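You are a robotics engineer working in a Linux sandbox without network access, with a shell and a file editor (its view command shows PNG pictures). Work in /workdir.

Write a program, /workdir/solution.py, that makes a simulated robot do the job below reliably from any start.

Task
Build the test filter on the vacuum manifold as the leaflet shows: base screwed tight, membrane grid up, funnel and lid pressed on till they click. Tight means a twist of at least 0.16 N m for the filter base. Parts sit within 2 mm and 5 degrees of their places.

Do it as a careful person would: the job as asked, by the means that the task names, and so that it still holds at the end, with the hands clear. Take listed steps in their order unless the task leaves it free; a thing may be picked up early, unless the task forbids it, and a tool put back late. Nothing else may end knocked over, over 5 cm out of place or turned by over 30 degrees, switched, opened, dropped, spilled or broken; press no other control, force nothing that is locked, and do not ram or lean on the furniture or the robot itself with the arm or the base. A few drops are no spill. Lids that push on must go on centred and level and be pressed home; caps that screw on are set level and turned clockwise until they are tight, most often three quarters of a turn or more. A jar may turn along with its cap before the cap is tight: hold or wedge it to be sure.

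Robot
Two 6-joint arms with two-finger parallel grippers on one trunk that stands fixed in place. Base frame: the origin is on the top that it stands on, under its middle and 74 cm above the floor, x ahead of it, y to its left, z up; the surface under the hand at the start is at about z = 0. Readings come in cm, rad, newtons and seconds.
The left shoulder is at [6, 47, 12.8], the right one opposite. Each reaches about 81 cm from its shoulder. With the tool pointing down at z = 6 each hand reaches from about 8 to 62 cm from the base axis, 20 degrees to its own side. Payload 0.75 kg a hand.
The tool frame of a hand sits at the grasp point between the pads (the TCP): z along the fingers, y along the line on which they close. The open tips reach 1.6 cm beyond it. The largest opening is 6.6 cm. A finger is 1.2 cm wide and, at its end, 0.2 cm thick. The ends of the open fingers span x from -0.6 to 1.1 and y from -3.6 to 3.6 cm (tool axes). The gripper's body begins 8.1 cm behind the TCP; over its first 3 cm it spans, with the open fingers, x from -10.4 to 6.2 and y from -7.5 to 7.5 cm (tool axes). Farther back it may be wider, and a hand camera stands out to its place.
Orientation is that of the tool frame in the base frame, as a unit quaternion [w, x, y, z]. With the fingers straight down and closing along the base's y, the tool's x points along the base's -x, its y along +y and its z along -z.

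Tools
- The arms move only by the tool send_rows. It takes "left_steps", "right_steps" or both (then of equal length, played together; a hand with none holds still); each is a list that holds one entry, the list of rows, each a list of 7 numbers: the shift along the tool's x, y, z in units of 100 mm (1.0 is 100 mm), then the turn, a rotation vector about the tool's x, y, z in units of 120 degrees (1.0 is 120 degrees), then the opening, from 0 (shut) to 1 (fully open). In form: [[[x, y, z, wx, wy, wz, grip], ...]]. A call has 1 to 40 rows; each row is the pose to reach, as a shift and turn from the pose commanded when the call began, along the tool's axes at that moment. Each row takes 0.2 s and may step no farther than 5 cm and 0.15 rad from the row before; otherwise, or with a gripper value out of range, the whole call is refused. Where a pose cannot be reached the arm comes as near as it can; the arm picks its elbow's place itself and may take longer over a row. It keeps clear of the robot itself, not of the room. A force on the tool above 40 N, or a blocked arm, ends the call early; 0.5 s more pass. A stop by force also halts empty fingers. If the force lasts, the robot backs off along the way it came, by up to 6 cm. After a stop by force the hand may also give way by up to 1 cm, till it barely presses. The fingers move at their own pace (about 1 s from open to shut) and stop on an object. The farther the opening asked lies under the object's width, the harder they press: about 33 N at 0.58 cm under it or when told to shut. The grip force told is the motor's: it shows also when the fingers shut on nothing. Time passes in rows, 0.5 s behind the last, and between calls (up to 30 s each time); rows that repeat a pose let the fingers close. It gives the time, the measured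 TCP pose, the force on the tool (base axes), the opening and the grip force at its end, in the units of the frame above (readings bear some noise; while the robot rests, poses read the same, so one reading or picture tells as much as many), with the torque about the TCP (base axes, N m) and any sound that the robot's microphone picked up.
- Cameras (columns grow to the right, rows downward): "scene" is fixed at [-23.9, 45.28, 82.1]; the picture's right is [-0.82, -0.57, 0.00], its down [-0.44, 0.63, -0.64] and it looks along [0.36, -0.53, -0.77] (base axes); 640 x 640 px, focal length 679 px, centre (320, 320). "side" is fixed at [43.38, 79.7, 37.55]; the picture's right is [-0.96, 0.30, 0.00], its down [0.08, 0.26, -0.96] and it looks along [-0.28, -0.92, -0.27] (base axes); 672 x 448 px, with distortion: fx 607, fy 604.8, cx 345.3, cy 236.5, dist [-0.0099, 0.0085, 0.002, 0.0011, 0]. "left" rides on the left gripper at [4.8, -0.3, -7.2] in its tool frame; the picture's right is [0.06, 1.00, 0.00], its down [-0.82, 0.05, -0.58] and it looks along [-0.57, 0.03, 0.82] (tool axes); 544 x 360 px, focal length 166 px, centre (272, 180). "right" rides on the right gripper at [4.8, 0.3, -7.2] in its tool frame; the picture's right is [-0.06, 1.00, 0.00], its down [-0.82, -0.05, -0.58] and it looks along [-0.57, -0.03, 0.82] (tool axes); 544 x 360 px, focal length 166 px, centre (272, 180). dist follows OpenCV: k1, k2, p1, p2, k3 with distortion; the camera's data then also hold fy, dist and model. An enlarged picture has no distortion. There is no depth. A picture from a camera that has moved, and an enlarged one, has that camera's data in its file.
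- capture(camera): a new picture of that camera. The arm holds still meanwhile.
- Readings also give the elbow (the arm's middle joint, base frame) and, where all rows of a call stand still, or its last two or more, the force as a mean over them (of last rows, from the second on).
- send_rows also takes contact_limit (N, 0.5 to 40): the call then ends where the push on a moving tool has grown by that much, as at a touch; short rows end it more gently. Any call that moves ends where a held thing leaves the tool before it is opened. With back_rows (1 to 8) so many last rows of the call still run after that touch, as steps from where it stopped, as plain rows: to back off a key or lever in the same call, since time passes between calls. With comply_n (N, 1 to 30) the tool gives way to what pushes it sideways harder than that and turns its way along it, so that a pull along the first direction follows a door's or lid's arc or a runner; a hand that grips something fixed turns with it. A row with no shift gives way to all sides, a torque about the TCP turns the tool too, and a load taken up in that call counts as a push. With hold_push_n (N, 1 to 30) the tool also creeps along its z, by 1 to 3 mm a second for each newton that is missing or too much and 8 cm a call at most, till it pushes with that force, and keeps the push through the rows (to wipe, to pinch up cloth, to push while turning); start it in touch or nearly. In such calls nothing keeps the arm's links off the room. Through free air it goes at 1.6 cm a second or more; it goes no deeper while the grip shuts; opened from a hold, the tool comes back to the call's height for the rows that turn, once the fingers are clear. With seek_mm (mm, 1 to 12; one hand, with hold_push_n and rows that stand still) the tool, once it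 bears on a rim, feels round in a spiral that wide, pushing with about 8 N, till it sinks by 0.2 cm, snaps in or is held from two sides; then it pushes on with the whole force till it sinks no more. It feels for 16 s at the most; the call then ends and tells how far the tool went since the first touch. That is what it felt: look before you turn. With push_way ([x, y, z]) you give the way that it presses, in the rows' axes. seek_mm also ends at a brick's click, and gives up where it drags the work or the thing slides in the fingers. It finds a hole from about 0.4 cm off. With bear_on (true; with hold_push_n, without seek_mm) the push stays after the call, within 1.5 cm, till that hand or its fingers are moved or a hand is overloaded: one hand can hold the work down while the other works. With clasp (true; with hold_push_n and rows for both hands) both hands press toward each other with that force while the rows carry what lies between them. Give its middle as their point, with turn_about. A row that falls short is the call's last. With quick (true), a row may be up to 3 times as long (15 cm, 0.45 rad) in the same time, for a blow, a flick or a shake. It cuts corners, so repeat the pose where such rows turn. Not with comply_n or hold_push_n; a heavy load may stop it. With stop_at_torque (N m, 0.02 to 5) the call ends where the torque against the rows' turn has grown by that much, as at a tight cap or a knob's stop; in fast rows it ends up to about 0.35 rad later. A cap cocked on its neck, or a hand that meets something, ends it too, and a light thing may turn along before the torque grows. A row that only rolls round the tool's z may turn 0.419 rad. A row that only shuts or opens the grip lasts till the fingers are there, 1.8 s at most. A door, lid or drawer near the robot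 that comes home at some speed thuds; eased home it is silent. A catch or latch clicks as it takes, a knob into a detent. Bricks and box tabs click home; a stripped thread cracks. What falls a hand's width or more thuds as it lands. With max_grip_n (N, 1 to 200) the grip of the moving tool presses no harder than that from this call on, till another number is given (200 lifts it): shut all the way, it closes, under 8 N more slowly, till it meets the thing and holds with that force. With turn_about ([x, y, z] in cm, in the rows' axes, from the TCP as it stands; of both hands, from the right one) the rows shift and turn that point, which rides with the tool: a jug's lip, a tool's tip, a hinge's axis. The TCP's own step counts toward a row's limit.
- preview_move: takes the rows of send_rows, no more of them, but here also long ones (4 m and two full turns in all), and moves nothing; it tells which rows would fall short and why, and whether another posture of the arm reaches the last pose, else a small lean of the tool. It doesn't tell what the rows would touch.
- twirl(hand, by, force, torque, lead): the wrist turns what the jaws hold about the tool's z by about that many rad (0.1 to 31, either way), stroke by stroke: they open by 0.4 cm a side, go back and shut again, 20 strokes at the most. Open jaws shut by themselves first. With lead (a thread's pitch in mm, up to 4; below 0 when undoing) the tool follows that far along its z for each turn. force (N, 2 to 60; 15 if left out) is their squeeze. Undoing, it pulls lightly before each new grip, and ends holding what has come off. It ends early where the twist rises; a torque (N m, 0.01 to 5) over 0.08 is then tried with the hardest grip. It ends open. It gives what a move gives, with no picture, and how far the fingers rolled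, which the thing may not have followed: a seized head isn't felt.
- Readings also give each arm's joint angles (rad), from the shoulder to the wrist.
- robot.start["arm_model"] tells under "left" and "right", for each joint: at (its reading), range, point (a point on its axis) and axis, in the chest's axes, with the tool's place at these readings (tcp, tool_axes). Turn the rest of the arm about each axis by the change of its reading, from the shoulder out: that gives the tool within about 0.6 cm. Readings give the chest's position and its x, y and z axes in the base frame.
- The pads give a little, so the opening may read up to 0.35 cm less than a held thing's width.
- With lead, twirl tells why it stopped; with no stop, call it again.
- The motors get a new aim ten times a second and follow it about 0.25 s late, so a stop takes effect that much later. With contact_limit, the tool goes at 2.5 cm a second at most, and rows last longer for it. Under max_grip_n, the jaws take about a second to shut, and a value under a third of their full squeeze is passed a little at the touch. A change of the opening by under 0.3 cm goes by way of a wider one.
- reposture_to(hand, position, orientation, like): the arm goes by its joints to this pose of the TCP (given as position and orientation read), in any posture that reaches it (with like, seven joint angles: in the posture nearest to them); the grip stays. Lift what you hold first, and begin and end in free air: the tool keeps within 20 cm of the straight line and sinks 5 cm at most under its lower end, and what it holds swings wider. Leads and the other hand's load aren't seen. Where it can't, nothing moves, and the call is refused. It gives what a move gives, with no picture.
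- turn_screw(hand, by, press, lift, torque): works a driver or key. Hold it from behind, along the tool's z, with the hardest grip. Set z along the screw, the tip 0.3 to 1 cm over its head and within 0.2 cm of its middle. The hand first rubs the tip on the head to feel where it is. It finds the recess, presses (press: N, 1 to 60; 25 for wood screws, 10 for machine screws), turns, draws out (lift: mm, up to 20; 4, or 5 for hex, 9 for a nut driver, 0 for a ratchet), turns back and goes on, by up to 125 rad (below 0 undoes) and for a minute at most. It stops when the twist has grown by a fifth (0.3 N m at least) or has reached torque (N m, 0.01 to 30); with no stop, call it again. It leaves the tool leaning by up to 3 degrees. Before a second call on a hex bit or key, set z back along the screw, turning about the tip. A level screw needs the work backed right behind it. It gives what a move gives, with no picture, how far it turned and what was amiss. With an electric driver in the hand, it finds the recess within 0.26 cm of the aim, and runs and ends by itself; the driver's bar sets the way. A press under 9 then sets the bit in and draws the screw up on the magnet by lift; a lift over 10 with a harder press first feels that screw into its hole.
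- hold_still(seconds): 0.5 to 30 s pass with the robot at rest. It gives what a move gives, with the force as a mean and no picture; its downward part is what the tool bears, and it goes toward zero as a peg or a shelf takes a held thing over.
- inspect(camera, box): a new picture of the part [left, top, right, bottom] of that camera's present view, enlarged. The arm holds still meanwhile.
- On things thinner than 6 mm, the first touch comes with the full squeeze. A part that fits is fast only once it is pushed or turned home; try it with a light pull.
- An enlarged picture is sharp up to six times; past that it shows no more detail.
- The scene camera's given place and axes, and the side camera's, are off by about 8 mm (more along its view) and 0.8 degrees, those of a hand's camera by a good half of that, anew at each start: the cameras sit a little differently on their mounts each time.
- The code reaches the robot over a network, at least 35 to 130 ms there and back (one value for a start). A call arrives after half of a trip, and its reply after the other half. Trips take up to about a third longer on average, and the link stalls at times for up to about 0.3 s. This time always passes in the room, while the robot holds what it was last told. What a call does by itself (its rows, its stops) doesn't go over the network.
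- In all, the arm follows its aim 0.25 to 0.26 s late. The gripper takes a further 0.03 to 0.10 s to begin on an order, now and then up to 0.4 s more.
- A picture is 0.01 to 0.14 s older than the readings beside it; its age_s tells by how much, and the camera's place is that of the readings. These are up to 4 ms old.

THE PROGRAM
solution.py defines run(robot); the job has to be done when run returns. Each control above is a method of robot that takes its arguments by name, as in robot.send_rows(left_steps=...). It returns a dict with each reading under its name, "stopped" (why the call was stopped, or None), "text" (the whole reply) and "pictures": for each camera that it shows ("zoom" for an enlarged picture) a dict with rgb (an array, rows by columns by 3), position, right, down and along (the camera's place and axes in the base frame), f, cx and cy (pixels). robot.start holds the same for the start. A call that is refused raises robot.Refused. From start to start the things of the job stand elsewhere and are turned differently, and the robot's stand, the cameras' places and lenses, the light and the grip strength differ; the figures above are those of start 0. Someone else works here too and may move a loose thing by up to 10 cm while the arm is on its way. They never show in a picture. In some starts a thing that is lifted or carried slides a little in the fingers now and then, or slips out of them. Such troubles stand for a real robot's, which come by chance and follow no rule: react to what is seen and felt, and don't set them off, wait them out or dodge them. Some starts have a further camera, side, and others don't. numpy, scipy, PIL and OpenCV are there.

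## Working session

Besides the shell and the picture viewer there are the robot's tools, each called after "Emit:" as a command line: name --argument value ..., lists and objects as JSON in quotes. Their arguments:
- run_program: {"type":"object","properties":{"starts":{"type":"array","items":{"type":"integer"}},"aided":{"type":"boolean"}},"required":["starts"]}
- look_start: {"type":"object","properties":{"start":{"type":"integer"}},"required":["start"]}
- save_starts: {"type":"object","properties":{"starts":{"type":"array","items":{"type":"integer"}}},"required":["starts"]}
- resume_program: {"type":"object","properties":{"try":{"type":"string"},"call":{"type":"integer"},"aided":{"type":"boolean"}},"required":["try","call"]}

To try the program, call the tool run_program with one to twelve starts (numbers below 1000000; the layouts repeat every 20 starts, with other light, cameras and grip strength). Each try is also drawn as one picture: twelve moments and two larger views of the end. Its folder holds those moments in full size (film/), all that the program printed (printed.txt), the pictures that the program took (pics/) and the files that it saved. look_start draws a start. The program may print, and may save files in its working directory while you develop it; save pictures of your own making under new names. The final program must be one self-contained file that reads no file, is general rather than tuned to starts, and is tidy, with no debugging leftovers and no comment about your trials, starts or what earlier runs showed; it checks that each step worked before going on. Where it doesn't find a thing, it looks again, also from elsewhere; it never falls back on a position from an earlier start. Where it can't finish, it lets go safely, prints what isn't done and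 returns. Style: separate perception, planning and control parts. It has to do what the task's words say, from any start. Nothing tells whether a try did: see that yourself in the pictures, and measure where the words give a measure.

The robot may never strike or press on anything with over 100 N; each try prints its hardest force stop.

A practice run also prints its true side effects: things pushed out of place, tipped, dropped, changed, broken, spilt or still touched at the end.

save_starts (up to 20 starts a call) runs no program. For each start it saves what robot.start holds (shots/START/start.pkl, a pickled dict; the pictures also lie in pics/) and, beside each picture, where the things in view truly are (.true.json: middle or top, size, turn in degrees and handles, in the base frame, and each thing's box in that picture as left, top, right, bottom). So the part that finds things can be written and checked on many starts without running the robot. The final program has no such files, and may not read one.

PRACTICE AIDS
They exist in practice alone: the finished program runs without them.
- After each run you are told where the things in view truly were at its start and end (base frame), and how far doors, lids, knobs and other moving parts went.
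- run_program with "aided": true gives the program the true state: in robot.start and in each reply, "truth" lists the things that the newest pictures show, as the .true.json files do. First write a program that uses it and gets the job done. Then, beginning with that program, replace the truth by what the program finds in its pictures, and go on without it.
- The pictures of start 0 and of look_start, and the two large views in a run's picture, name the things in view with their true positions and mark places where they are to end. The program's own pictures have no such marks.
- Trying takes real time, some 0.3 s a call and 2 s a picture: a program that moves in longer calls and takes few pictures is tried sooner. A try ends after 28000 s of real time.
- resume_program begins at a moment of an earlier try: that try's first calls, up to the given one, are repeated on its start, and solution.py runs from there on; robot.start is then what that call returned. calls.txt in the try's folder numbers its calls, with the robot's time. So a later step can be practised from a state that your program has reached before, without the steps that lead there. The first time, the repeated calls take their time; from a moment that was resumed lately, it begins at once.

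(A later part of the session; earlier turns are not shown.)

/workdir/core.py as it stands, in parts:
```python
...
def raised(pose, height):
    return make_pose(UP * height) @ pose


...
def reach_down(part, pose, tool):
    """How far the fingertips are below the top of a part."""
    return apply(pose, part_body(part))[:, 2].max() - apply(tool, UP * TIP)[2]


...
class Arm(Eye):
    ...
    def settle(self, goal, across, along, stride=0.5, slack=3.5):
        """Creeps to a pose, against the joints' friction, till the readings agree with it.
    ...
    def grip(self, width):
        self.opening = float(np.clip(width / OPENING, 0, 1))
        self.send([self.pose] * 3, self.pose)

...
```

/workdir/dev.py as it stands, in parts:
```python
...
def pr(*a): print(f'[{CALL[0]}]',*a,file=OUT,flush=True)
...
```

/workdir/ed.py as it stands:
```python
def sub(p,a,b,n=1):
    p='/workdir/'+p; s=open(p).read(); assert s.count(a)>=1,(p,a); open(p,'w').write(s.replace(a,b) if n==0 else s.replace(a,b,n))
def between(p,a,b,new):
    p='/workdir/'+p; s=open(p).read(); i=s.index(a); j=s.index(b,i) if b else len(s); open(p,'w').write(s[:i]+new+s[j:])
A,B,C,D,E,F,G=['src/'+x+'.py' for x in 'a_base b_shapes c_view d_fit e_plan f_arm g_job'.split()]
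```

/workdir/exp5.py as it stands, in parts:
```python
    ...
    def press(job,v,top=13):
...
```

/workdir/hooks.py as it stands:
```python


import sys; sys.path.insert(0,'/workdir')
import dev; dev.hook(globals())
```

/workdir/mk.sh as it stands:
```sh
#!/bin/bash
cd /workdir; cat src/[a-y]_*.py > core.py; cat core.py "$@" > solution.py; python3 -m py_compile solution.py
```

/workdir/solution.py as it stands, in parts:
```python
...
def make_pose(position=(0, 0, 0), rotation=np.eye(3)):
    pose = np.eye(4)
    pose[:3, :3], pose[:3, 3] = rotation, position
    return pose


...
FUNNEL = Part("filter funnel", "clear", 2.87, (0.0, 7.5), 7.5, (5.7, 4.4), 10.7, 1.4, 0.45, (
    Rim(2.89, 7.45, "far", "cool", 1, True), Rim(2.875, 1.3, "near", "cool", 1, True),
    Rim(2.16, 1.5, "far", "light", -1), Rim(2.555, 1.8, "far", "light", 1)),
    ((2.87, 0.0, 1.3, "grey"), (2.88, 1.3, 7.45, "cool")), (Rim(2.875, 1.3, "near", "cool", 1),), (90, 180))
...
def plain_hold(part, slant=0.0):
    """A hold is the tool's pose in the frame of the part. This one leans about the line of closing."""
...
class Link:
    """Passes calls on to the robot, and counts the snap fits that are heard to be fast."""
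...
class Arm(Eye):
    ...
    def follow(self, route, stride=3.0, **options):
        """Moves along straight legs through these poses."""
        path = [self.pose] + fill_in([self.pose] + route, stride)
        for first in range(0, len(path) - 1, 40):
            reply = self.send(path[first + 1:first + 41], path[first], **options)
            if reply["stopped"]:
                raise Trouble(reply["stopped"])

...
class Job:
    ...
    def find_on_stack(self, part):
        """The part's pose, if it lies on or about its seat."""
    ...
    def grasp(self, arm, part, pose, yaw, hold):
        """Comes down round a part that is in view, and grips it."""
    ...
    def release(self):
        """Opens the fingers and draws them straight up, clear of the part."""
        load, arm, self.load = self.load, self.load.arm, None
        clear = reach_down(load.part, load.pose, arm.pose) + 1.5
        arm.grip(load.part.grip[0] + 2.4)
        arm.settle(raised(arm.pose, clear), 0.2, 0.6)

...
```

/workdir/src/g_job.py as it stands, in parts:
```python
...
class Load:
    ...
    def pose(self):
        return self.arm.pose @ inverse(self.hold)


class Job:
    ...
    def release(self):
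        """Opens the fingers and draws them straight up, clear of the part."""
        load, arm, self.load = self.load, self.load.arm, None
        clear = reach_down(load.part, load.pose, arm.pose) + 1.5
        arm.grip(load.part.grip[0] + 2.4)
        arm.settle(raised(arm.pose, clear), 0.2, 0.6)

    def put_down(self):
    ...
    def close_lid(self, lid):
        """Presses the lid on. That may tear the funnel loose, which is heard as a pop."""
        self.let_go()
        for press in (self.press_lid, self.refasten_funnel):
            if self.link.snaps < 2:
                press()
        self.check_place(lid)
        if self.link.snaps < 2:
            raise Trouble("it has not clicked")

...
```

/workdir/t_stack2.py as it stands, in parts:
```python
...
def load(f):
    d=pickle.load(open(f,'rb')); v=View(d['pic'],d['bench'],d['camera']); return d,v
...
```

Emit:
run_program --starts '[158,159,164,167,168,169,170,171,172,173,174,175]' --aided true

```text
start 158: the program ran to its end; ended at 923 s after 932 calls; force stops 0; side effects: none; picture: runs/036_start158/film.png
truly, at the start (base frame, cm): support disc middle [9.2, -0.7, 0.5], turned 115.0 degrees; membrane ring middle [14.5, -35.0, 0.5], turned -112.0 degrees; filter base middle [2.3, -14.4, 1.8], turned -175.0 degrees; filter funnel middle [13.9, 19.0, 3.8], turned -79.0 degrees; vented lid middle [35.8, 28.6, 1.3], turned -179.0 degrees; leaflet middle [36.4, -1.8, 13.3], turned -99.0 degrees
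truly, at the end (base frame, cm): support disc middle [18.0, -5.0, 11.2], turned 10.0 degrees; membrane ring middle [18.0, -5.0, 11.6], turned -173.0 degrees; filter base middle [18.0, -5.0, 9.3], turned 130.0 degrees; filter funnel middle [18.0, -5.0, 14.5], turned 180.0 degrees; vented lid middle [18.0, -5.0, 18.8], turned 127.0 degrees
The filter is built.

start 159: the program ran to its end; ended at 977 s after 985 calls; force stops 1, the hardest at 46 N; side effects: none; picture: runs/036_start159/film.png
truly, at the start (base frame, cm): support disc middle [5.0, -14.6, 0.5], turned 107.0 degrees; membrane ring middle [24.3, 10.7, 0.5], turned -101.0 degrees; filter base middle [15.3, 12.8, 1.8], turned -94.0 degrees; filter funnel middle [23.4, -4.0, 3.8], turned 62.0 degrees; vented lid middle [30.6, -34.7, 1.3], turned 159.0 degrees
truly, at the end (base frame, cm): support disc middle [12.0, -5.0, 11.2], turned -91.0 degrees; membrane ring middle [12.0, -5.0, 11.6], turned 124.0 degrees; filter base middle [12.0, -5.0, 9.3], turned 151.0 degrees; filter funnel middle [27.2, -34.3, 4.5], turned 37.0 degrees; vented lid middle [29.5, -35.4, 1.3], turned 166.0 degrees
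filter base: it is not seen clearly
vented lid: it is not where it was seen
vented lid: stopped in row 7 (right hand): the force on the tool passed its limit at 46 N (the readings are from after the stop); the commanded pose is now the measured one
vented lid: it is not seen clearly
vented lid: it is not where it was seen
vented lid: it was not found on the bench
vented lid: it is not where it was seen
vented lid: it was not found on the bench
vented lid: it is not where it was seen
vented lid: it was not found on the bench
Stopped: the vented lid could not be fitted.
Not done: vented lid.

start 164: the program ran to its end; ended at 900 s after 906 calls; force stops 1, the hardest at 49 N; side effects: none; picture: runs/036_start164/film.png
truly, at the start (base frame, cm): support disc middle [24.1, 39.6, 0.5], turned -73.0 degrees; membrane ring middle [5.7, -9.3, 0.5], turned 128.0 degrees; filter base middle [20.1, -17.1, 1.8], turned -146.0 degrees; filter funnel middle [9.1, 12.6, 3.8], turned 50.0 degrees; vented lid middle [16.2, 28.8, 1.3], turned 50.0 degrees
truly, at the end (base frame, cm): support disc middle [18.0, 5.0, 11.2], turned -52.0 degrees; membrane ring middle [18.0, 5.0, 11.6], turned -127.0 degrees; filter base middle [18.0, 5.0, 9.3], turned -11.0 degrees; filter funnel middle [16.4, 25.5, 4.5], turned 82.0 degrees; vented lid middle [16.4, 27.9, 1.3], turned 58.0 degrees
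vented lid: something is in the way
vented lid: it is not seen clearly
vented lid: stopped in row 5 (left hand): the force on the tool passed its limit at 49 N (the readings are from after the stop); the commanded pose is now the measured one
vented lid: it is not where it was seen
vented lid: it was not found on the bench
vented lid: it is not where it was seen
vented lid: it was not found on the bench
vented lid: it is not where it was seen
vented lid: it was not found on the bench
Stopped: the vented lid could not be fitted.
Not done: vented lid.

start 167: the program ran to its end; ended at 763 s after 814 calls; force stops 0; side effects: none; picture: runs/036_start167/film.png
truly, at the start (base frame, cm): support disc middle [15.5, -33.2, 0.5], turned 70.0 degrees; membrane ring middle [30.1, 22.3, 0.5], turned 76.0 degrees; filter base middle [20.6, 4.8, 1.8], turned 36.0 degrees; filter funnel middle [28.2, -21.6, 3.8], turned -65.0 degrees; vented lid middle [30.2, -8.8, 1.3], turned 12.0 degrees
truly, at the end (base frame, cm): support disc middle [12.0, 5.0, 11.2], turned 129.0 degrees; membrane ring middle [12.0, 5.0, 11.6], turned 124.0 degrees; filter base middle [12.0, 5.0, 9.3], turned -141.0 degrees; filter funnel middle [12.0, 5.0, 14.5], turned 18.0 degrees; vented lid middle [12.0, 5.0, 18.8], turned 83.0 degrees
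The filter is built.

start 168: the program ran to its end; ended at 702 s after 750 calls; force stops 0; side effects: none; picture: runs/036_start168/film.png
truly, at the start (base frame, cm): support disc middle [7.1, -10.0, 0.5], turned 51.0 degrees; membrane ring middle [18.5, -21.1, 0.5], turned 75.0 degrees; filter base middle [29.5, -31.5, 1.8], turned -149.0 degrees; filter funnel middle [22.0, 22.3, 3.8], turned 17.0 degrees; vented lid middle [9.5, 14.9, 1.3], turned -28.0 degrees; leaflet middle [39.1, 2.0, 13.3], turned -88.0 degrees
truly, at the end (base frame, cm): support disc middle [18.0, -5.0, 11.2], turned -20.0 degrees; membrane ring middle [18.0, -5.0, 11.6], turned 13.0 degrees; filter base middle [18.0, -5.0, 9.3], turned -165.0 degrees; filter funnel middle [18.0, -5.0, 14.5], turned -99.0 degrees; vented lid middle [18.0, -5.0, 18.8], turned -128.0 degrees
The filter is built.

start 169: the program ran to its end; ended at 734 s after 771 calls; force stops 0; side effects: none; picture: runs/036_start169/film.png
truly, at the start (base frame, cm): support disc middle [9.4, -5.5, 0.5], turned -36.0 degrees; membrane ring middle [10.2, -17.2, 0.5], turned 62.0 degrees; filter base middle [2.4, -29.6, 1.8], turned -68.0 degrees; filter funnel middle [16.0, 29.9, 3.8], turned 58.0 degrees; vented lid middle [9.9, 5.3, 1.3], turned -101.0 degrees; leaflet middle [42.8, -15.9, 13.3], turned -90.0 degrees
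truly, at the end (base frame, cm): support disc middle [18.0, -5.0, 11.2], turned 37.0 degrees; membrane ring middle [18.0, -5.0, 11.6], turned 41.0 degrees; filter base middle [18.0, -5.0, 9.3], turned -165.0 degrees; filter funnel middle [18.0, -5.0, 14.5], turned 3.0 degrees; vented lid middle [18.0, -5.0, 18.8], turned 124.0 degrees; leaflet middle [42.8, -15.9, 13.3], turned -90.0 degrees
The filter is built.

start 170: the program ran to its end; ended at 827 s after 882 calls; force stops 0; side effects: none; picture: runs/036_start170/film.png
truly, at the start (base frame, cm): support disc middle [33.7, 19.5, 0.5], turned -33.0 degrees; membrane ring middle [9.7, -0.1, 0.5], turned 153.0 degrees; filter base middle [3.1, -20.1, 1.8], turned 33.0 degrees; filter funnel middle [20.9, 19.4, 3.8], turned -125.0 degrees; vented lid middle [10.7, 18.4, 1.3], turned 45.0 degrees; leaflet middle [38.5, -11.5, 13.3], turned -104.0 degrees
truly, at the end (base frame, cm): support disc middle [18.0, -5.0, 11.2], turned 154.0 degrees; membrane ring middle [18.0, -5.1, 11.6], turned 143.0 degrees; filter base middle [18.0, -5.0, 9.3], turned -54.0 degrees; filter funnel middle [18.0, -5.0, 14.5], turned 121.0 degrees; vented lid middle [18.0, -5.0, 18.8], turned -61.0 degrees; leaflet middle [38.5, -11.5, 13.3], turned -104.0 degrees
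The filter is built.

start 171: the program ran to its end; ended at 1052 s after 1014 calls; force stops 0; side effects: none; picture: runs/036_start171/film.png
truly, at the start (base frame, cm): support disc middle [2.9, 24.9, 0.5], turned -144.0 degrees; membrane ring middle [15.5, -18.4, 0.5], turned -47.0 degrees; filter base middle [33.1, -4.1, 1.8], turned 162.0 degrees; filter funnel middle [3.4, 12.0, 3.8], turned 160.0 degrees; vented lid middle [17.8, 36.9, 1.3], turned 104.0 degrees; leaflet middle [50.1, 8.3, 13.3], turned -88.0 degrees
truly, at the end (base frame, cm): support disc middle [18.0, 5.0, 11.2], turned -44.0 degrees; membrane ring middle [18.0, 5.0, 11.6], turned 8.0 degrees; filter base middle [18.0, 5.0, 9.3], turned -123.0 degrees; filter funnel middle [20.3, 37.4, 4.5], turned 179.0 degrees; vented lid middle [17.8, 37.0, 1.3], turned 103.0 degrees
vented lid: it is not where it was seen
vented lid: it was not found on the bench
vented lid: it is not where it was seen
vented lid: it was not found on the bench
vented lid: it is not where it was seen
vented lid: it was not found on the bench
vented lid: it is not where it was seen
vented lid: it was not found on the bench
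vented lid: it is not where it was seen
Stopped: the vented lid could not be fitted.
Not done: vented lid.

start 172: the program ran to its end; ended at 597 s after 656 calls; force stops 0; side effects: none; picture: runs/036_start172/film.png
truly, at the start (base frame, cm): support disc middle [31.0, 9.1, 0.5], turned 149.0 degrees; membrane ring middle [25.3, 23.0, 0.5], turned -76.0 degrees; filter base middle [22.5, 13.5, 1.8], turned 134.0 degrees; filter funnel middle [16.4, -8.6, 3.8], turned 64.0 degrees; vented lid middle [14.3, -21.5, 1.3], turned -28.0 degrees
truly, at the end (base frame, cm): support disc middle [12.0, 5.0, 11.2], turned -154.0 degrees; membrane ring middle [12.0, 5.0, 11.6], turned -26.0 degrees; filter base middle [12.0, 5.0, 9.3], turned 176.0 degrees; filter funnel middle [12.0, 5.0, 14.5], turned 126.0 degrees; vented lid middle [12.0, 5.0, 18.8], turned 18.0 degrees
The filter is built.

start 173: the program ran to its end; ended at 581 s after 678 calls; force stops 0; side effects: none; picture: runs/036_start173/film.png
truly, at the start (base frame, cm): support disc middle [7.8, 7.1, 0.5], turned 143.0 degrees; membrane ring middle [28.8, 4.2, 0.5], turned -121.0 degrees; filter base middle [14.0, -9.1, 1.8], turned -40.0 degrees; filter funnel middle [26.6, 22.9, 3.8], turned -30.0 degrees; vented lid middle [19.3, 41.7, 1.3], turned -4.0 degrees
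truly, at the end (base frame, cm): support disc middle [18.0, 5.0, 11.2], turned 142.0 degrees; membrane ring middle [18.0, 5.0, 11.6], turned -74.0 degrees; filter base middle [18.0, 5.0, 9.3], turned 43.0 degrees; filter funnel middle [18.0, 5.0, 14.5], turned 18.0 degrees; vented lid middle [18.0, 5.0, 19.0], turned 8.0 degrees
vented lid: stopped in row 7 (left hand): the held thing left the tool; the commanded pose is now the measured one
The filter is built.

start 174: the program ran to its end; ended at 739 s after 854 calls; force stops 0; side effects: none; picture: runs/036_start174/film.png
truly, at the start (base frame, cm): support disc middle [10.3, 6.3, 0.5], turned 103.0 degrees; membrane ring middle [19.0, -41.1, 0.5], turned -3.0 degrees; filter base middle [25.2, -23.9, 1.8], turned -106.0 degrees; filter funnel middle [11.9, 24.0, 3.8], turned -71.0 degrees; vented lid middle [22.7, 10.4, 1.3], turned -148.0 degrees; leaflet middle [46.3, -11.5, 13.3], turned -87.0 degrees
truly, at the end (base frame, cm): support disc middle [18.0, -5.0, 11.2], turned 109.0 degrees; membrane ring middle [18.0, -5.0, 11.6], turned -19.0 degrees; filter base middle [18.0, -5.0, 9.3], turned -153.0 degrees; filter funnel middle [18.0, -5.0, 14.5], turned -104.0 degrees; vented lid middle [18.0, -5.0, 19.0], turned -175.0 degrees; leaflet middle [46.3, -11.5, 13.3], turned -87.0 degrees
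The filter is built.

start 175: the program ran to its end; ended at 773 s after 819 calls; force stops 0; side effects: none; picture: runs/036_start175/film.png
truly, at the start (base frame, cm): support disc middle [19.9, 12.5, 0.5], turned 85.0 degrees; membrane ring middle [9.0, -8.5, 0.5], turned -27.0 degrees; filter base middle [17.2, -22.3, 1.8], turned 120.0 degrees; filter funnel middle [0.5, 29.7, 3.8], turned -40.0 degrees; vented lid middle [8.9, 12.8, 1.3], turned -94.0 degrees; leaflet middle [43.3, 6.9, 13.3], turned -79.0 degrees
truly, at the end (base frame, cm): support disc middle [18.0, -5.0, 11.2], turned 66.0 degrees; membrane ring middle [18.0, -5.0, 11.6], turned -15.0 degrees; filter base middle [18.0, -5.0, 9.3], turned -26.0 degrees; filter funnel middle [18.0, -5.0, 14.5], turned -117.0 degrees; vented lid middle [18.0, -5.0, 18.8], turned -96.0 degrees
The filter is built.
```

```bash
cd /workdir; for s in 173 174; do echo == $s; n=$(grep -a "press_lid" runs/036_start$s/log.txt | head -1 | sed 's/\].*//;s/\[//'); awk -F'[][]' -v a=$((n-3)) '$2>=a' runs/036_start$s/log.txt | grep -av "track\|measure_seat" | cut -c1-170 | head -70; done
```

```text
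== 173
[659]       . l 1 [18.36, 5.0, 22.33] [0.7, 1.3, -5.6] [-0.26, -0.11, 0.01] 4.19
[660]       . l 1 [18.36, 5.03, 22.86] [0.4, 0.4, -4.9] [-0.26, -0.11, 0.0] 4.19
[660]    settle 3 err mm [-0.3  0.6 -4.8] deg 0.2
[662]    f183_lid_find_on_stack sup 0.99 n 128 pos [18.5   4.89 17.64] d [-0.04 -0.01  0.26] tilt [ 0.6 -2.2] T[18.0, 5.0] z17.8 tilt0 yaw8.0
[662] PLACED [-0.01  0.03  0.26] [-0.   0.6] snaps 0 T[18.0, 5.0] z17.8 tilt0 yaw8.0
[662] press_lid
[664]    f185_lid_find_on_stack sup 1.00 n 130 pos [18.5   4.89 17.64] d [-0.02  0.    0.28] tilt [ 0.6 -2.2] T[18.0, 5.0] z17.8 tilt0 yaw8.0
[664] PLACED [0.01 0.01 0.28] [0.  0.6] snaps 0 T[18.0, 5.0] z17.8 tilt0 yaw8.0
[665]       . l 3 [18.3, 5.04, 23.22] [-0.1, 0.8, -3.8] [-0.21, 0.02, 0.0] 0.01
[666]       . l 1 [18.34, 4.9, 23.54] [-2.4, 5.4, -5.7] [-0.29, -0.04, -0.03] 0.01
[667]       . l 1 [18.35, 4.82, 23.34] [1.3, -8.9, 4.7] [0.28, 0.01, 0.05] 0.01
[668]       . l 1 [18.4, 4.84, 22.83] [1.4, -7.4, 4.2] [0.27, 0.01, 0.05] 0.01
[668]    settle 3 err mm [-0.2  0.1  1.9] deg 0.7
[669]       . l 1 [18.37, 4.95, 22.65] [1.4, -3.9, 5.8] [0.27, 0.02, 0.03] 0.01
[670]       . l 1 [18.49, 4.98, 22.54] [-0.9, 4.0, 0.7] [-0.15, -0.05, -0.04] 0.01
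[671]       . l 1 [18.46, 4.95, 22.16] [-0.3, -0.2, 3.9] [0.08, -0.04, 0.03] 0.01
[672] CALL    ['heard: snap, snap'] [18.43, 5.1, 21.64] [1.3, -1.5, 6.4] [0.07, 0.09, 0.02] 0.01
[673]       . l 7 [18.49, 4.82, 24.59] [1.2, -3.1, -3.7] [0.1, 0.08, -0.01] 0.01
[674]       . l 3 [18.52, 4.83, 24.8] [0.8, -4.6, -0.7] [0.14, -0.02, 0.0] 6.54
[676]    f187_lid_find_on_stack sup 1.00 n 138 pos [18.53  4.93 17.53] d [-0.01  0.01  0.18] tilt [ 0.5 -2. ] T[18.0, 5.0] z17.7 tilt0 yaw8.0
[676] PLACED [0.01 0.   0.18] [0.1 0.6] snaps 2 T[18.0, 5.0] z17.7 tilt0 yaw8.0
[676] finish
[678]       . l 14 [21.13, 42.75, 30.12] [6.0, -2.8, 4.2] [0.03, -0.31, 0.07] 6.54
[678] END real 679 cpu 38
== 174
[831]       . r 1 [18.83, -5.0, 23.16] [-2.5, -7.6, -4.9] [0.21, -0.06, -0.03] 4.15
[832]       . r 1 [18.82, -5.04, 23.74] [-1.7, -8.9, -5.1] [0.22, -0.02, 0.04] 4.15
[832]    settle 4 err mm [ 0.4 -0.5 -2.1] deg 0.5
[834]    f183_lid_find_on_stack sup 1.00 n 135 pos [18.99 -5.31 17.97] d [-0.07  0.03  0.09] tilt [-1.2 -2.5] T[18.0, -5.1] z17.7 tilt0 yaw-175.0
[834] PLACED [0.03 0.07 0.09] [ 0.2 -0.2] snaps 0 T[18.0, -5.1] z17.7 tilt0 yaw-175.0
[834] press_lid
[836]    f185_lid_find_on_stack sup 1.00 n 135 pos [18.99 -5.31 17.97] d [-0.07  0.03  0.09] tilt [-1.2 -2.5] T[18.0, -5.1] z17.7 tilt0 yaw-175.0
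[836] PLACED [0.03 0.07 0.1 ] [ 0.3 -0.2] snaps 0 T[18.0, -5.1] z17.7 tilt0 yaw-175.0
[837]       . r 3 [18.82, -5.03, 23.76] [-0.2, -0.5, -0.2] [-0.07, 0.1, -0.02] 0.02
[838]       . r 1 [18.81, -5.01, 23.57] [0.6, 4.6, 3.9] [-0.24, 0.01, -0.03] 0.02
[839]       . r 1 [18.86, -5.07, 22.93] [1.5, 7.4, 4.9] [-0.22, 0.0, -0.05] 0.02
[840]       . r 1 [18.83, -5.1, 22.85] [0.8, 3.7, 1.1] [0.06, -0.09, -0.02] 0.02
[841]       . r 1 [18.9, -5.22, 22.64] [2.7, 9.9, 4.0] [-0.2, -0.03, 0.01] 0.02
[842]       . r 1 [19.0, -5.33, 22.65] [-1.2, -3.6, -4.6] [0.18, -0.11, 0.01] 0.02
[843]       . r 1 [18.97, -5.23, 23.07] [-1.0, -5.8, -5.8] [0.22, -0.02, -0.02] 0.02
[844]       . r 1 [18.9, -5.21, 23.11] [-0.1, -3.5, -2.4] [0.01, 0.06, 0.0] 0.02
[844]    settle 7 err mm [ 0.3 -0.1  1.4] deg 0.3
[845]       . r 1 [18.92, -5.13, 22.89] [2.2, 5.7, 4.4] [-0.16, 0.09, 0.04] 0.02
[846]       . r 1 [18.88, -5.24, 22.82] [-2.6, -3.5, -0.6] [0.18, -0.03, 0.01] 0.02
[847]       . r 1 [18.85, -5.31, 22.59] [-0.3, -0.2, 4.6] [-0.16, 0.07, 0.0] 0.02
[848] CALL    ['heard: snap'] [18.84, -5.34, 22.1] [-1.3, -1.2, 4.6] [0.04, -0.03, 0.01] 0.02
[849] CALL    ['heard: snap'] [18.89, -5.13, 25.23] [0.6, 1.2, -4.1] [-0.04, -0.02, 0.03] 0.02
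[850]       . r 3 [18.77, -5.11, 25.45] [1.1, 3.0, -2.2] [-0.02, 0.06, 0.0] 6.57
[852]    f187_lid_find_on_stack sup 1.00 n 138 pos [19.11 -5.32 17.96] d [-0.05 -0.11  0.13] tilt [-1.3 -2.4] T[18.0, -5.0] z17.7 tilt0 yaw-175.0
[852] PLACED [-0.11  0.04  0.13] [-0.3 -0.2] snaps 2 T[18.0, -5.0] z17.7 tilt0 yaw-175.0
[852] finish
[854]       . r 14 [21.21, -42.78, 29.97] [4.7, 2.9, 4.5] [-0.06, -0.23, -0.02] 6.57
[854] END real 836 cpu 48
```

```bash
cd /workdir; for s in 158 159 164 167 168 169 170 171 172 173 174 175; do echo "$s $(grep -aE 'EXP offset|\] misfit|seek_mm' runs/036_start$s/log.txt | sed -E 's/^\[[0-9]+\] //; s/yaw.*//; s/CALL.*seek_mm.: 3\} *(STOP stopped in row [0-9]+ \([a-z]+ hand\): )?(.{0,40}).*/SEEK \2/' | head -5 | tr '\n' '|' | cut -c1-330)"; done; n=$(grep -a "EXP deaf" runs/036_start171/log.txt | sed 's/\].*//;s/\[//'); awk -F'[][]' -v a=$((n+7)) '$2>=a && $2<=a+32' runs/036_start171/log.txt | cut -c1-150
```

```text
158 EXP offset [0.05 0.21 0.  ]|misfit [ 0.1  -0.07  1.02] [-0.2  0.2] T[18.0, -4.9] z8.5 tilt0 |SEEK it sank and bears again, or is held from|misfit [ 0.01 -0.06  0.65] [-0.7  0.2] T[18.0, -5.0] z8.1 tilt0 |misfit [-0.03 -0.06  0.04] [0.3 0.1] T[18.0, -5.0] z7.5 tilt0 |
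159 EXP offset [-0.26 -0.12  0.  ]|misfit [-0.04  0.11  1.07] [-0.   0.7] T[11.8, -5.0] z8.5 tilt1 |SEEK it sank and bears again, or is held from|misfit [-0.06 -0.06  0.65] [-0.5  0.1] T[12.0, -5.0] z8.1 tilt0 |misfit [-0.05 -0.07  0.05] [-0.5  0.2] T[12.0, -5.0] z7.5 tilt0 |
164 EXP offset [-0.05 -0.29  0.  ]|misfit [-0.33 -0.03  1.28] [-0.5  0.4] T[18.0, 4.6] z8.7 tilt1 |SEEK it sank and bears again, or is held from|misfit [ 0.04 -0.06  0.64] [ 0.3 -0. ] T[18.0, 5.0] z8.1 tilt0 |misfit [ 0.06 -0.05  0.05] [-0.2  0.2] T[18.0, 5.0] z7.5 tilt0 |
167 EXP offset [-0.13  0.27  0.  ]|misfit [ 0.14 -0.    1.02] [0.6 0.7] T[11.9, 5.1] z8.4 tilt1 |SEEK it sank and bears again, or is held from|misfit [-0.02 -0.07  0.63] [1.2 0.3] T[12.0, 5.0] z8.1 tilt0 |misfit [ 0.03 -0.02  0.07] [-0.3 -0.1] T[12.0, 5.0] z7.5 tilt0 |
168 EXP offset [-0.27 -0.04  0.  ]|misfit [-0.07  0.18  1.1 ] [-0.   2.1] T[17.7, -5.1] z8.4 tilt3 |SEEK it sank and bears again, or is held from|misfit [ 0.02 -0.05  0.65] [0.2 0. ] T[18.0, -5.0] z8.1 tilt0 |misfit [ 0.02 -0.06  0.06] [-0.   0.1] T[18.0, -5.0] z7.5 tilt0 |
169 EXP offset [0.03 0.28 0.  ]|misfit [ 0.18 -0.07  1.08] [0.2 0.2] T[18.0, -4.8] z8.5 tilt0 |SEEK it sank and bears again, or is held from|misfit [-0.01 -0.09  0.63] [-0.  0.] T[18.0, -5.0] z8.1 tilt0 |misfit [-0.01 -0.06  0.05] [-0.1 -0.2] T[18.0, -5.0] z7.5 tilt0 |
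170 EXP offset [-0.2  -0.12  0.  ]|misfit [-0.04  0.08  1.03] [-0.1  0.8] T[17.9, -5.0] z8.4 tilt1 |SEEK it sank and bears again, or is held from|misfit [-0.01 -0.04  0.68] [-0.3 -0.1] T[18.0, -5.0] z8.1 tilt0 |misfit [-0.01 -0.05  0.06] [-0.2  0.1] T[18.0, -5.0] z7.5 tilt0 |
171 EXP offset [-0.17  0.18  0.  ]|misfit [0.06 0.15 0.95] [0.9 1.4] T[17.9, 5.0] z7.9 tilt6 |SEEK it sank and bears again, or is held from|misfit [ 0.04 -0.07  0.65] [0.1 0.1] T[18.0, 5.0] z8.1 tilt0 |misfit [ 0.04 -0.03  0.07] [ 0.2 -0. ] T[18.0, 5.0] z7.5 tilt0 |
172 EXP offset [-0.17  0.18  0.  ]|misfit [0.04 0.04 0.99] [0.7 0.2] T[11.9, 5.1] z8.4 tilt1 |SEEK it sank and bears again, or is held from|misfit [-0.02 -0.06  0.62] [-0.2  0.3] T[12.0, 5.0] z8.1 tilt0 |misfit [-0.01 -0.04  0.05] [-0.3  0.1] T[12.0, 5.0] z7.5 tilt0 |
173 EXP offset [0.19 0.15 0.  ]|misfit [ 0.06 -0.07  0.74] [ 0.2 -2.4] T[18.1, 5.0] z8.1 tilt3 |misfit [ 0.05 -0.02  0.08] [ 0.1 -0.2] T[18.0, 5.0] z7.5 tilt0 |misfit [0.02 0.01 0.05] [0.3 0. ] T[18.0, 5.0] z10.7 tilt0 |misfit [0.01 0.01 0.04] [0.1 0. ] T[18.0, 5.0] z10.7 tilt0 |
174 EXP offset [ 0.05 -0.24  0.  ]|misfit [-0.09 -0.06  0.94] [-0.4  0.1] T[18.0, -5.1] z8.4 tilt1 |SEEK it sank and bears again, or is held from|misfit [-0.   -0.11  0.61] [-0.5 -0.3] T[18.0, -5.0] z8.1 tilt0 |misfit [-0.02 -0.07  0.02] [ 0.1 -0.5] T[18.0, -5.0] z7.5 tilt0 |
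175 EXP offset [ 0.28 -0.08  0.  ]|misfit [-0.01 -0.11  0.98] [-0.2 -0.5] T[18.1, -5.0] z8.4 tilt1 |SEEK ['the right tool went since the first to|misfit [-0.07 -0.05  0.79] [ 0.2 -0.1] T[18.0, -5.0] z8.2 tilt0 |misfit [-0.02 -0.04  0.06] [-0.2  0.1] T[18.0, -5.0] z7.5 tilt0 |
[675] CALL  {'hold_push_n': 16}   [17.25, 4.22, 16.86] [0.6, -2.3, 18.8] [0.69, 0.05, -0.04] 5.71
[676] CALL  {'hold_push_n': 20}   [17.23, 4.21, 16.82] [0.6, -2.4, 24.1] [0.69, 0.04, -0.04] 5.71
[677] CALL  {'hold_push_n': 25}   [17.27, 4.22, 16.26] [0.5, 0.5, 26.4] [0.7, 0.14, -0.05] 5.72
[678]    f168_funnel_measure_hold sup 0.72 n 164 pos [17.12  3.87 10.99] d [-0.06  0.2   0.63] tilt [-3.5  1.3] T[18.0, 5.0] z10.7 tilt0 yaw-133.0
[678]    hold [-0.1   0.15  5.27] [ 1.  -1.9] 5.72
[679]    f169_manifold_measure_seat sup 1.00 n 98 pos [16.82  3.25  0.26] d [0.03 0.04 0.02] tilt [-3.3  1.7] 
[679] misfit [0.01 0.01 0.06] [0.3 0.4] T[18.0, 5.0] z10.7 tilt0 yaw-133.0
[679] release
[680]       . l 3 [17.28, 4.23, 14.56] [2.0, -0.8, 4.0] [0.19, 0.1, -0.02] 6.58
[681]       . l 1 [17.24, 4.42, 14.55] [-1.6, 9.5, -3.4] [-0.2, 0.01, 0.01] 6.58
[682]       . l 1 [17.29, 4.32, 15.02] [-1.5, 8.1, -2.5] [-0.16, -0.03, -0.01] 6.58
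[683]       . l 1 [17.27, 4.25, 15.24] [-2.8, 6.7, -3.8] [-0.13, -0.11, 0.01] 6.58
[684]       . l 1 [17.28, 4.19, 15.7] [-2.0, 7.0, -3.1] [-0.21, -0.11, 0.02] 6.58
[685]       . l 1 [17.29, 4.23, 15.98] [-1.8, 4.6, -4.1] [-0.18, -0.1, -0.01] 6.58
[686]       . l 1 [17.24, 4.13, 16.35] [-1.4, 2.9, -4.3] [-0.07, -0.1, -0.03] 6.58
[687]       . l 1 [17.25, 4.18, 16.58] [-0.8, 2.0, -4.2] [-0.18, -0.11, 0.0] 6.58
[688]       . l 1 [17.24, 4.16, 16.81] [0.5, 0.6, -5.7] [-0.23, -0.09, -0.03] 6.58
[689]       . l 1 [17.32, 4.19, 17.12] [0.8, -1.3, -4.3] [-0.27, -0.04, -0.03] 6.58
[690]       . l 1 [17.31, 4.3, 17.63] [0.8, -0.9, -4.8] [-0.25, 0.0, -0.01] 6.58
[691]       . l 1 [17.28, 4.27, 18.13] [-0.8, -2.1, -5.2] [-0.2, -0.07, 0.01] 6.58
[692]       . l 1 [17.27, 4.26, 18.64] [0.3, -0.7, -4.6] [-0.16, -0.09, -0.02] 6.58
[693]       . l 1 [17.28, 4.26, 19.35] [-0.3, 0.5, -4.4] [-0.22, -0.05, 0.01] 6.58
[694]       . l 1 [17.25, 4.23, 19.71] [-0.9, -1.2, -4.7] [-0.21, -0.13, 0.03] 6.58
[694]    settle 14 err mm [-0.3  0.  -3.5] deg 0.2
[695]    f170_manifold_measure_seat sup 0.91 n 101 pos [16.7   3.07  0.31] d [-0.12 -0.19  0.05] tilt [-3.3  1.5] 
[696]    f171_funnel_find_on_stack sup 0.87 n 208 pos [17.    3.71 11.06] d [-0.01  0.02  0.07] tilt [-3.4  1.8] T[18.0, 5.0] z10.7 tilt0 yaw-133.0
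[696] PLACED [0.02 0.01 0.07] [ 0.1 -0.2] snaps 1 T[18.0, 5.0] z10.7 tilt0 yaw-133.0
[696] ===== vented lid T[17.8, 36.9] z0.0 tilt0 yaw104.0
[698]    f172_lid_identify sup 0.99 n 137 pos [17.06 36.    0.04] d [-0.14 -0.1   0.04] tilt [ 1.  -0.5] T[17.8, 36.9] z0.0 tilt0 yaw104.0
[698] seen scene True 2 {'lid': [17.1, 36.0]}
[699] CALL    ['heard: pop'] [17.25, 4.24, 19.83] [-0.9, 0.0, -0.3] [-0.15, -0.01, 0.01] 5.67
[701]       . l 16 [17.44, 35.54, 10.76] [-0.9, 0.1, 3.2] [0.08, 0.14, 0.04] 5.67
[701] over left [17.06 36.    0.04] yaw -45 lean 0 2 calls
[703]    f173_lid_identify sup 0.49 n 67 pos [17.19 35.09  0.41] d [-0.01  0.04  0.41] tilt [-1.5  0.3] T[17.8, 36.9] z0.0 tilt0 yaw104.0
[703] seen left False 2 {'lid': [17.1, 36.0]}
[703] !!! install it is not where it was seen
[703] recover
[704]       . l 3 [17.41, 35.61, 10.58] [-0.1, -0.6, 4.0] [0.19, 0.11, 0.01] 6.59
[705]       . l 1 [17.23, 35.74, 10.63] [-0.3, 2.7, -4.2] [-0.15, -0.15, -0.05] 6.59
[706]       . l 1 [17.34, 35.63, 11.13] [-0.9, 1.9, -4.8] [-0.16, -0.13, -0.05] 6.59
[707]       . l 1 [17.38, 35.59, 11.52] [2.2, -1.5, -5.4] [-0.19, -0.11, 0.02] 6.59
```

```bash
cd /workdir; for s in 173 174; do echo == $s; W=160 ./lg runs/036_start$s "EXP|over " | tail -22; done; grep -a "PLACED" runs/0{28,29,30,31,32,33,34,35}_*/log.txt | grep -a "snaps 2" | grep -av "z17.5\|z17.6" | cut -c1-150
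```

```text
== 173
[352] over left [ 8. 19.  0.] yaw -86 lean 10 2 calls
[383] over left [ 7.97 18.84 -0.24] yaw -86 lean 0 2 calls
[448] PLACED [-0.04  0.05  0.02] [-0.3  0.6] snaps 0 T[18.0, 5.0] z10.7 tilt0 yaw141.0
[448] ===== membrane ring T[28.8, 4.2] z0.0 tilt0 yaw-121.0
[454] over left [28.99  3.83 -0.04] yaw -47 lean 0 2 calls
[515] PLACED [ 0.03 -0.   -0.02] [-0.1  0.9] snaps 0 T[18.0, 5.0] z11.1 tilt0 yaw-74.0
[515] ===== filter funnel T[26.6, 22.9] z0.0 tilt0 yaw-30.0
[522] over left [27.19 22.55 -0.17] yaw -49 lean 0 2 calls
[575] CALL  {'hold_push_n': 3}  ['heard: snap'] [18.46, 4.92, 16.59] [2.2, -4.9, 8.1] [0.54, 0.1, -0.02] 5.69
[575] EXP deaf
[603] PLACED [0.01 0.01 0.06] [ 0.1 -0.1] snaps 1 T[18.0, 5.0] z10.7 tilt0 yaw18.0
[603] ===== vented lid T[19.3, 41.7] z0.0 tilt0 yaw-4.0
[606] CALL    ['heard: pop'] [18.51, 4.91, 19.52] [1.0, -5.1, 0.2] [-0.05, -0.06, 0.02] 5.69
[608] CALL   STOP stopped in row 7 (left hand): the held thing left the tool; the commanded pose is now the measured one  [18.6, 14.43, 24.34] [-3.3, 6.8, -5.3]
[608] !!! go_over stopped in row 7 (left hand): the held thing left the tool; the commanded pose is now the measured one
[608] ===== vented lid T[19.3, 41.7] z0.0 tilt0 yaw-4.0
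[613] over left [19.97 40.96  0.01] yaw -23 lean 0 2 calls
[662] PLACED [-0.01  0.03  0.26] [-0.   0.6] snaps 0 T[18.0, 5.0] z17.8 tilt0 yaw8.0
[664] PLACED [0.01 0.01 0.28] [0.  0.6] snaps 0 T[18.0, 5.0] z17.8 tilt0 yaw8.0
[672] CALL    ['heard: snap, snap'] [18.43, 5.1, 21.64] [1.3, -1.5, 6.4] [0.07, 0.09, 0.02] 0.01
[676] PLACED [0.01 0.   0.18] [0.1 0.6] snaps 2 T[18.0, 5.0] z17.7 tilt0 yaw8.0
[678] END real 679 cpu 38
== 174
[400] over right [  8.79 -20.12  -1.61] yaw 84 lean 0 2 calls
[486] PLACED [-0.03  0.03 -0.06] [0.1 1. ] snaps 0 T[18.0, -5.0] z11.1 tilt0 yaw-19.0
[486] ===== filter funnel T[11.9, 24.0] z0.0 tilt0 yaw-71.0
[494] over left [12.8  23.19 -1.21] yaw -74 lean 0 4 calls
[528] put_down
[530] over left [30.  0.  0.] yaw -63 lean 1 2 calls
[568] over right [31.22 -0.63 -1.65] yaw 46 lean 0 4 calls
[650] CALL  {'hold_push_n': 3}  ['heard: snap'] [18.64, -5.03, 17.02] [1.6, 7.6, 12.2] [-0.47, 0.01, -0.06] 5.66
[650] EXP deaf
[677] PLACED [ 0.01 -0.01 -0.  ] [ 0.1 -0.1] snaps 1 T[18.0, -5.0] z10.7 tilt0 yaw-104.0
[677] ===== vented lid T[22.7, 10.4] z0.0 tilt0 yaw-148.0
[684] over left [23.82  9.59 -1.55] yaw -80 lean 0 4 calls
[710] put_down
[712] over left [30. -1.  0.] yaw -63 lean 0 2 calls
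[744] over right [30.77 -1.34 -1.  ] yaw 47 lean 0 4 calls
[823] CALL    ['heard: pop'] [18.76, -5.21, 21.3] [-1.5, -3.8, -5.1] [0.23, 0.02, 0.01] 1.63
[834] PLACED [0.03 0.07 0.09] [ 0.2 -0.2] snaps 0 T[18.0, -5.1] z17.7 tilt0 yaw-175.0
[836] PLACED [0.03 0.07 0.1 ] [ 0.3 -0.2] snaps 0 T[18.0, -5.1] z17.7 tilt0 yaw-175.0
[848] CALL    ['heard: snap'] [18.84, -5.34, 22.1] [-1.3, -1.2, 4.6] [0.04, -0.03, 0.01] 0.02
[849] CALL    ['heard: snap'] [18.89, -5.13, 25.23] [0.6, 1.2, -4.1] [-0.04, -0.02, 0.03] 0.02
[852] PLACED [-0.11  0.04  0.13] [-0.3 -0.2] snaps 2 T[18.0, -5.0] z17.7 tilt0 yaw-175.0
[854] END real 836 cpu 48
runs/028_start106/log.txt:[636] PLACED [0.01 0.02 0.15] [-0.1  0.3] snaps 2 T[18.0, -5.0] z17.7 tilt0 yaw-7.0
runs/028_start106/log.txt:[638] PLACED [0.01 0.02 0.13] [-0.1  0.3] snaps 2 T[18.0, -5.0] z17.7 tilt0 yaw-7.0
```

```bash
cd /workdir; awk -F'[][]' '$2>=600 && $2<=640' runs/028_start106/log.txt | grep -av "measure_seat\|_track" | cut -c1-150 | tail -32; grep -a "PLACED" runs/0{28,29,30,31,32,33,34,35,36}_*/log.txt | grep -a "snaps 2" | python3 -c "
import sys,re,collections
c=collections.defaultdict(list)
for l in sys.stdin:
    v=[float(x) for x in re.search(r'PLACED \[([^\]]*)\]',l).group(1).split()]; c[re.search(r' z([\d.]+)',l).group(1)].append(v[2])
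for k in c: print(k,sorted(c[k]))"
```

```text
[615]       . r 1 [18.59, -5.17, 21.88] [0.0, 3.5, 2.7] [-0.04, -0.06, 0.0] 1.67
[616]       . r 1 [18.57, -5.21, 21.87] [-2.0, -4.0, -2.4] [0.27, -0.13, 0.04] 1.67
[617]       . r 1 [18.61, -5.29, 22.1] [-3.5, -10.7, -5.5] [0.25, -0.17, -0.07] 1.67
[617]    settle 15 err mm [-0.7 -1.1  0.7] deg 0.2
[618]    f130_lid_measure_hold sup 0.97 n 92 pos [18.69 -5.42 18.53] d [ 0.02 -0.03 -0.04] tilt [-1.7 -1.4] T[18.0, -5.1] z18.5 tilt0 yaw-7.0
[618]    hold [-0.05 -0.01  3.56] [1.  0.1] 1.67
[620]       . r 1 [18.69, -5.14, 22.13] [-4.1, -12.2, -6.0] [0.21, -0.13, -0.06] 1.67
[620]    settle 1 err mm [0.2 0.1 0.9] deg 0.2
[621]    f132_lid_measure_hold sup 0.90 n 85 pos [18.69 -5.25 18.62] d [-0.07 -0.01  0.05] tilt [-1.4 -0.4] T[18.1, -5.0] z18.6 tilt0 yaw-7.0
[621]    hold [-0.02 -0.    3.49] [ 0.1 -0.1] 1.67
[623]       . r 1 [18.7, -5.13, 22.13] [-0.6, 0.0, 1.4] [-0.23, -0.02, -0.03] 1.67
[624]       . r 1 [18.79, -5.06, 22.07] [0.8, 2.1, 4.7] [-0.25, 0.12, -0.02] 1.67
[625]       . r 1 [18.69, -5.09, 21.74] [0.6, 1.7, 3.4] [-0.05, 0.05, 0.04] 1.67
[626]       . r 1 [18.64, -5.08, 21.56] [1.9, 3.5, 5.0] [-0.21, 0.15, 0.03] 1.67
[627]       . r 1 [18.62, -5.1, 21.23] [3.1, 7.5, 9.9] [-0.21, 0.19, -0.01] 1.67
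[627]    settle 5 err mm [ 0.   0.3 -0.3] deg 0.3
[628]    f134_lid_measure_hold sup 0.99 n 94 pos [18.75 -5.24 17.62] d [ 0.03 -0.02 -0.13] tilt [-1.8 -1.8] T[18.0, -5.0] z17.6 tilt1 yaw-7.0
[628]    hold [-0.03 -0.    3.55] [ 0.5 -0.1] 1.67
[629] release
[630] CALL    ['heard: snap'] [18.61, -5.11, 21.19] [0.4, 2.5, 3.1] [-0.04, -0.05, -0.02] 4.24
[631]       . r 1 [18.57, -5.29, 21.22] [-1.8, -10.0, -5.7] [0.22, -0.11, 0.04] 4.24
[632]       . r 1 [18.57, -5.16, 22.1] [-2.8, -11.8, -5.4] [0.25, -0.1, 0.02] 4.24
[633]       . r 1 [18.59, -5.1, 22.56] [-3.3, -12.2, -6.7] [0.25, -0.12, 0.0] 4.24
[634]       . r 1 [18.59, -5.13, 22.82] [-2.8, -10.9, -5.1] [0.28, -0.03, -0.01] 4.24
[634]    settle 4 err mm [-0.2 -0.2 -4.1] deg 0.1
[636]    f137_lid_find_on_stack sup 1.00 n 128 pos [18.73 -5.25 17.69] d [-0.03  0.02  0.15] tilt [-1.4 -1.6] T[18.0, -5.0] z17.7 tilt0 yaw-7.0
[636] PLACED [0.01 0.02 0.15] [-0.1  0.3] snaps 2 T[18.0, -5.0] z17.7 tilt0 yaw-7.0
[638]    f139_lid_find_on_stack sup 1.00 n 128 pos [18.72 -5.25 17.68] d [-0.03  0.02  0.13] tilt [-1.4 -1.6] T[18.0, -5.0] z17.7 tilt0 yaw-7.0
[638] PLACED [0.01 0.02 0.13] [-0.1  0.3] snaps 2 T[18.0, -5.0] z17.7 tilt0 yaw-7.0
[638] finish
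[640]       . r 15 [21.35, -42.25, 29.78] [4.3, 2.3, 1.4] [0.0, -0.27, -0.05] 4.24
[640] END real 703 cpu 30
17.5 [-0.05, -0.05, -0.04, -0.04, -0.03, -0.03, -0.02, 0.0, -0.0, -0.0, 0.0, 0.0, 0.0, 0.01, 0.01, 0.01, 0.02, 0.02, 0.02, 0.02, 0.02, 0.02, 0.03, 0.03, 0.03, 0.03, 0.03, 0.03, 0.03, 0.04, 0.04, 0.04, 0.04, 0.04, 0.04, 0.04, 0.04, 0.04, 0.04, 0.04, 0.05, 0.05, 0.05, 0.05, 0.05, 0.05, 0.05, 0.05, 0.05, 0.05, 0.05, 0.05, 0.05, 0.05, 0.06, 0.06, 0.06, 0.06, 0.07, 0.07, 0.07, 0.07, 0.07, 0.07, 0.08, 0.08, 0.08, 0.09]
17.7 [0.13, 0.13, 0.15, 0.18]
```

```bash
cd /workdir; grep -n '^LID = ' runs/028_start106/solution.py runs/029_*/solution.py | head -2; python3 - <<'E'
import glob,re
out=[]
for f in sorted(glob.glob('runs/0[23]*/log.txt')):
    if int(f[5:8])<29: continue
    L=open(f,errors='ignore').read().split('\n'); cur=None; last=None
    for i,l in enumerate(L):
        if '=====' in l: cur=l.split('=====')[1].split()[1]
        if cur=='lid' and l.endswith('set_on'): on=True
        if cur=='lid' and 'lid_measure_hold' in l: last=l
        if cur=='lid' and l.endswith('release') and last and re.search(r' z1[78]\.',last):
            out.append(float(re.search(r' z([\d.]+)',last).group(1))); last=None
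import collections; print(sorted(collections.Counter(out).items()))
E
```

```text
runs/028_start106/solution.py:147:LID = Part("vented lid", "blue", 2.95, (0.7, 1.05), 2.6, (1.8, 1.55), 17.55, 0.7, (
runs/029_start100/solution.py:148:LID = Part("vented lid", "blue", 2.95, (0.7, 1.05), 2.6, (1.8, 1.55), 17.55, 0.7, 0.36, (
[(17.6, 1), (17.7, 6), (17.8, 15), (17.9, 24), (18.0, 12), (18.2, 1), (18.3, 2)]
```

```bash
cd /workdir; python3 - <<'E'
from ed import *
sub(G,'''        clear = reach_down(load.part, load.pose, arm.pose) + 1.5
        arm.grip(load.part.grip[0] + 2.4)
        arm.settle(raised(arm.pose, clear), 0.2, 0.6)
''','''        clear = raised(arm.pose, reach_down(load.part, load.pose, arm.pose) + 1.5)
        arm.grip(load.part.grip[0] + 2.4)
        arm.settle(raised(arm.pose, clear[2, 3] - arm.pose[2, 3]), 0.2, 0.6)
''')
sub(G,'''        for press in (self.press_lid, self.refasten_funnel):
            if self.link.snaps < 2:
                press()
''','''        for press, snaps in ((self.refasten_funnel, 1), (self.press_lid, 2), (self.refasten_funnel, 2)):
            if self.link.snaps < snaps:
                press()
''')
sub(B,'17.55, 0.7, 0.36,','17.55, 0.7, 0.3,')
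E
grep -n "def release" -A8 src/g_job.py
```

```text
240:    def release(self):
241-        """Opens the fingers and draws them straight up, clear of the part."""
242-        load, arm, self.load = self.load, self.load.arm, None
243-        clear = raised(arm.pose, reach_down(load.part, load.pose, arm.pose) + 1.5)
244-        arm.grip(load.part.grip[0] + 2.4)
245-        arm.settle(raised(arm.pose, clear[2, 3] - arm.pose[2, 3]), 0.2, 0.6)
246-
247-    def put_down(self):
248-        """Stands the carried part on a free spot that the building arm reaches."""
```

```bash
cd /workdir; python3 - <<'E'
from ed import *
sub(G,'''        clear = raised(arm.pose, reach_down(load.part, load.pose, arm.pose) + 1.5)
        arm.grip(load.part.grip[0] + 2.4)
        arm.settle(raised(arm.pose, clear[2, 3] - arm.pose[2, 3]), 0.2, 0.6)
''','''        clear = arm.pose[2, 3] + reach_down(load.part, load.pose, arm.pose) + 1.5
        arm.grip(load.part.grip[0] + 2.4)       # a hand that has been pressing sinks as it opens
        arm.settle(raised(arm.pose, clear - arm.pose[2, 3]), 0.2, 0.6)
''')
E
cat > exp11.py <<'E'

import sys; sys.path.insert(0,"/workdir")
import dev
# practice only: miss the funnel's first click; loosen the funnel before the lid is pressed
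_call=Link.call; _S={'deaf':1,'loose':1}
def _c(self,name,**k):
    r=_call(self,name,**k)
    if self.snaps==1 and _S['deaf']: _S['deaf']=0; self.snaps=0; dev.pr('EXP deaf')
    return r
Link.call=_c
_install=Job.install
def _i(self,part):
    _install(self,part)
    if part is FUNNEL and _S['loose']:
        _S['loose']=0; arm=self.builder
        self.grasp(arm,part,self.find_on_stack(part),0,plain_hold(part)); p=arm.pose
        for k in range(12):
            if self.link.snaps==0: break
            arm.follow([make_pose((0.15,0,0.1))@arm.pose])
        dev.pr('EXP loosened',k,self.link.snaps)
        arm.settle(raised(p,0.25),0.1,0.15,0.2); self.release(); self.find_on_stack(part)
Job.install=_i
E
./mk.sh exp11.py hooks.py; cd /tmp/sm && python3 -c "import runpy; runpy.run_path('/workdir/solution.py')"
```

```text
(no output)
```

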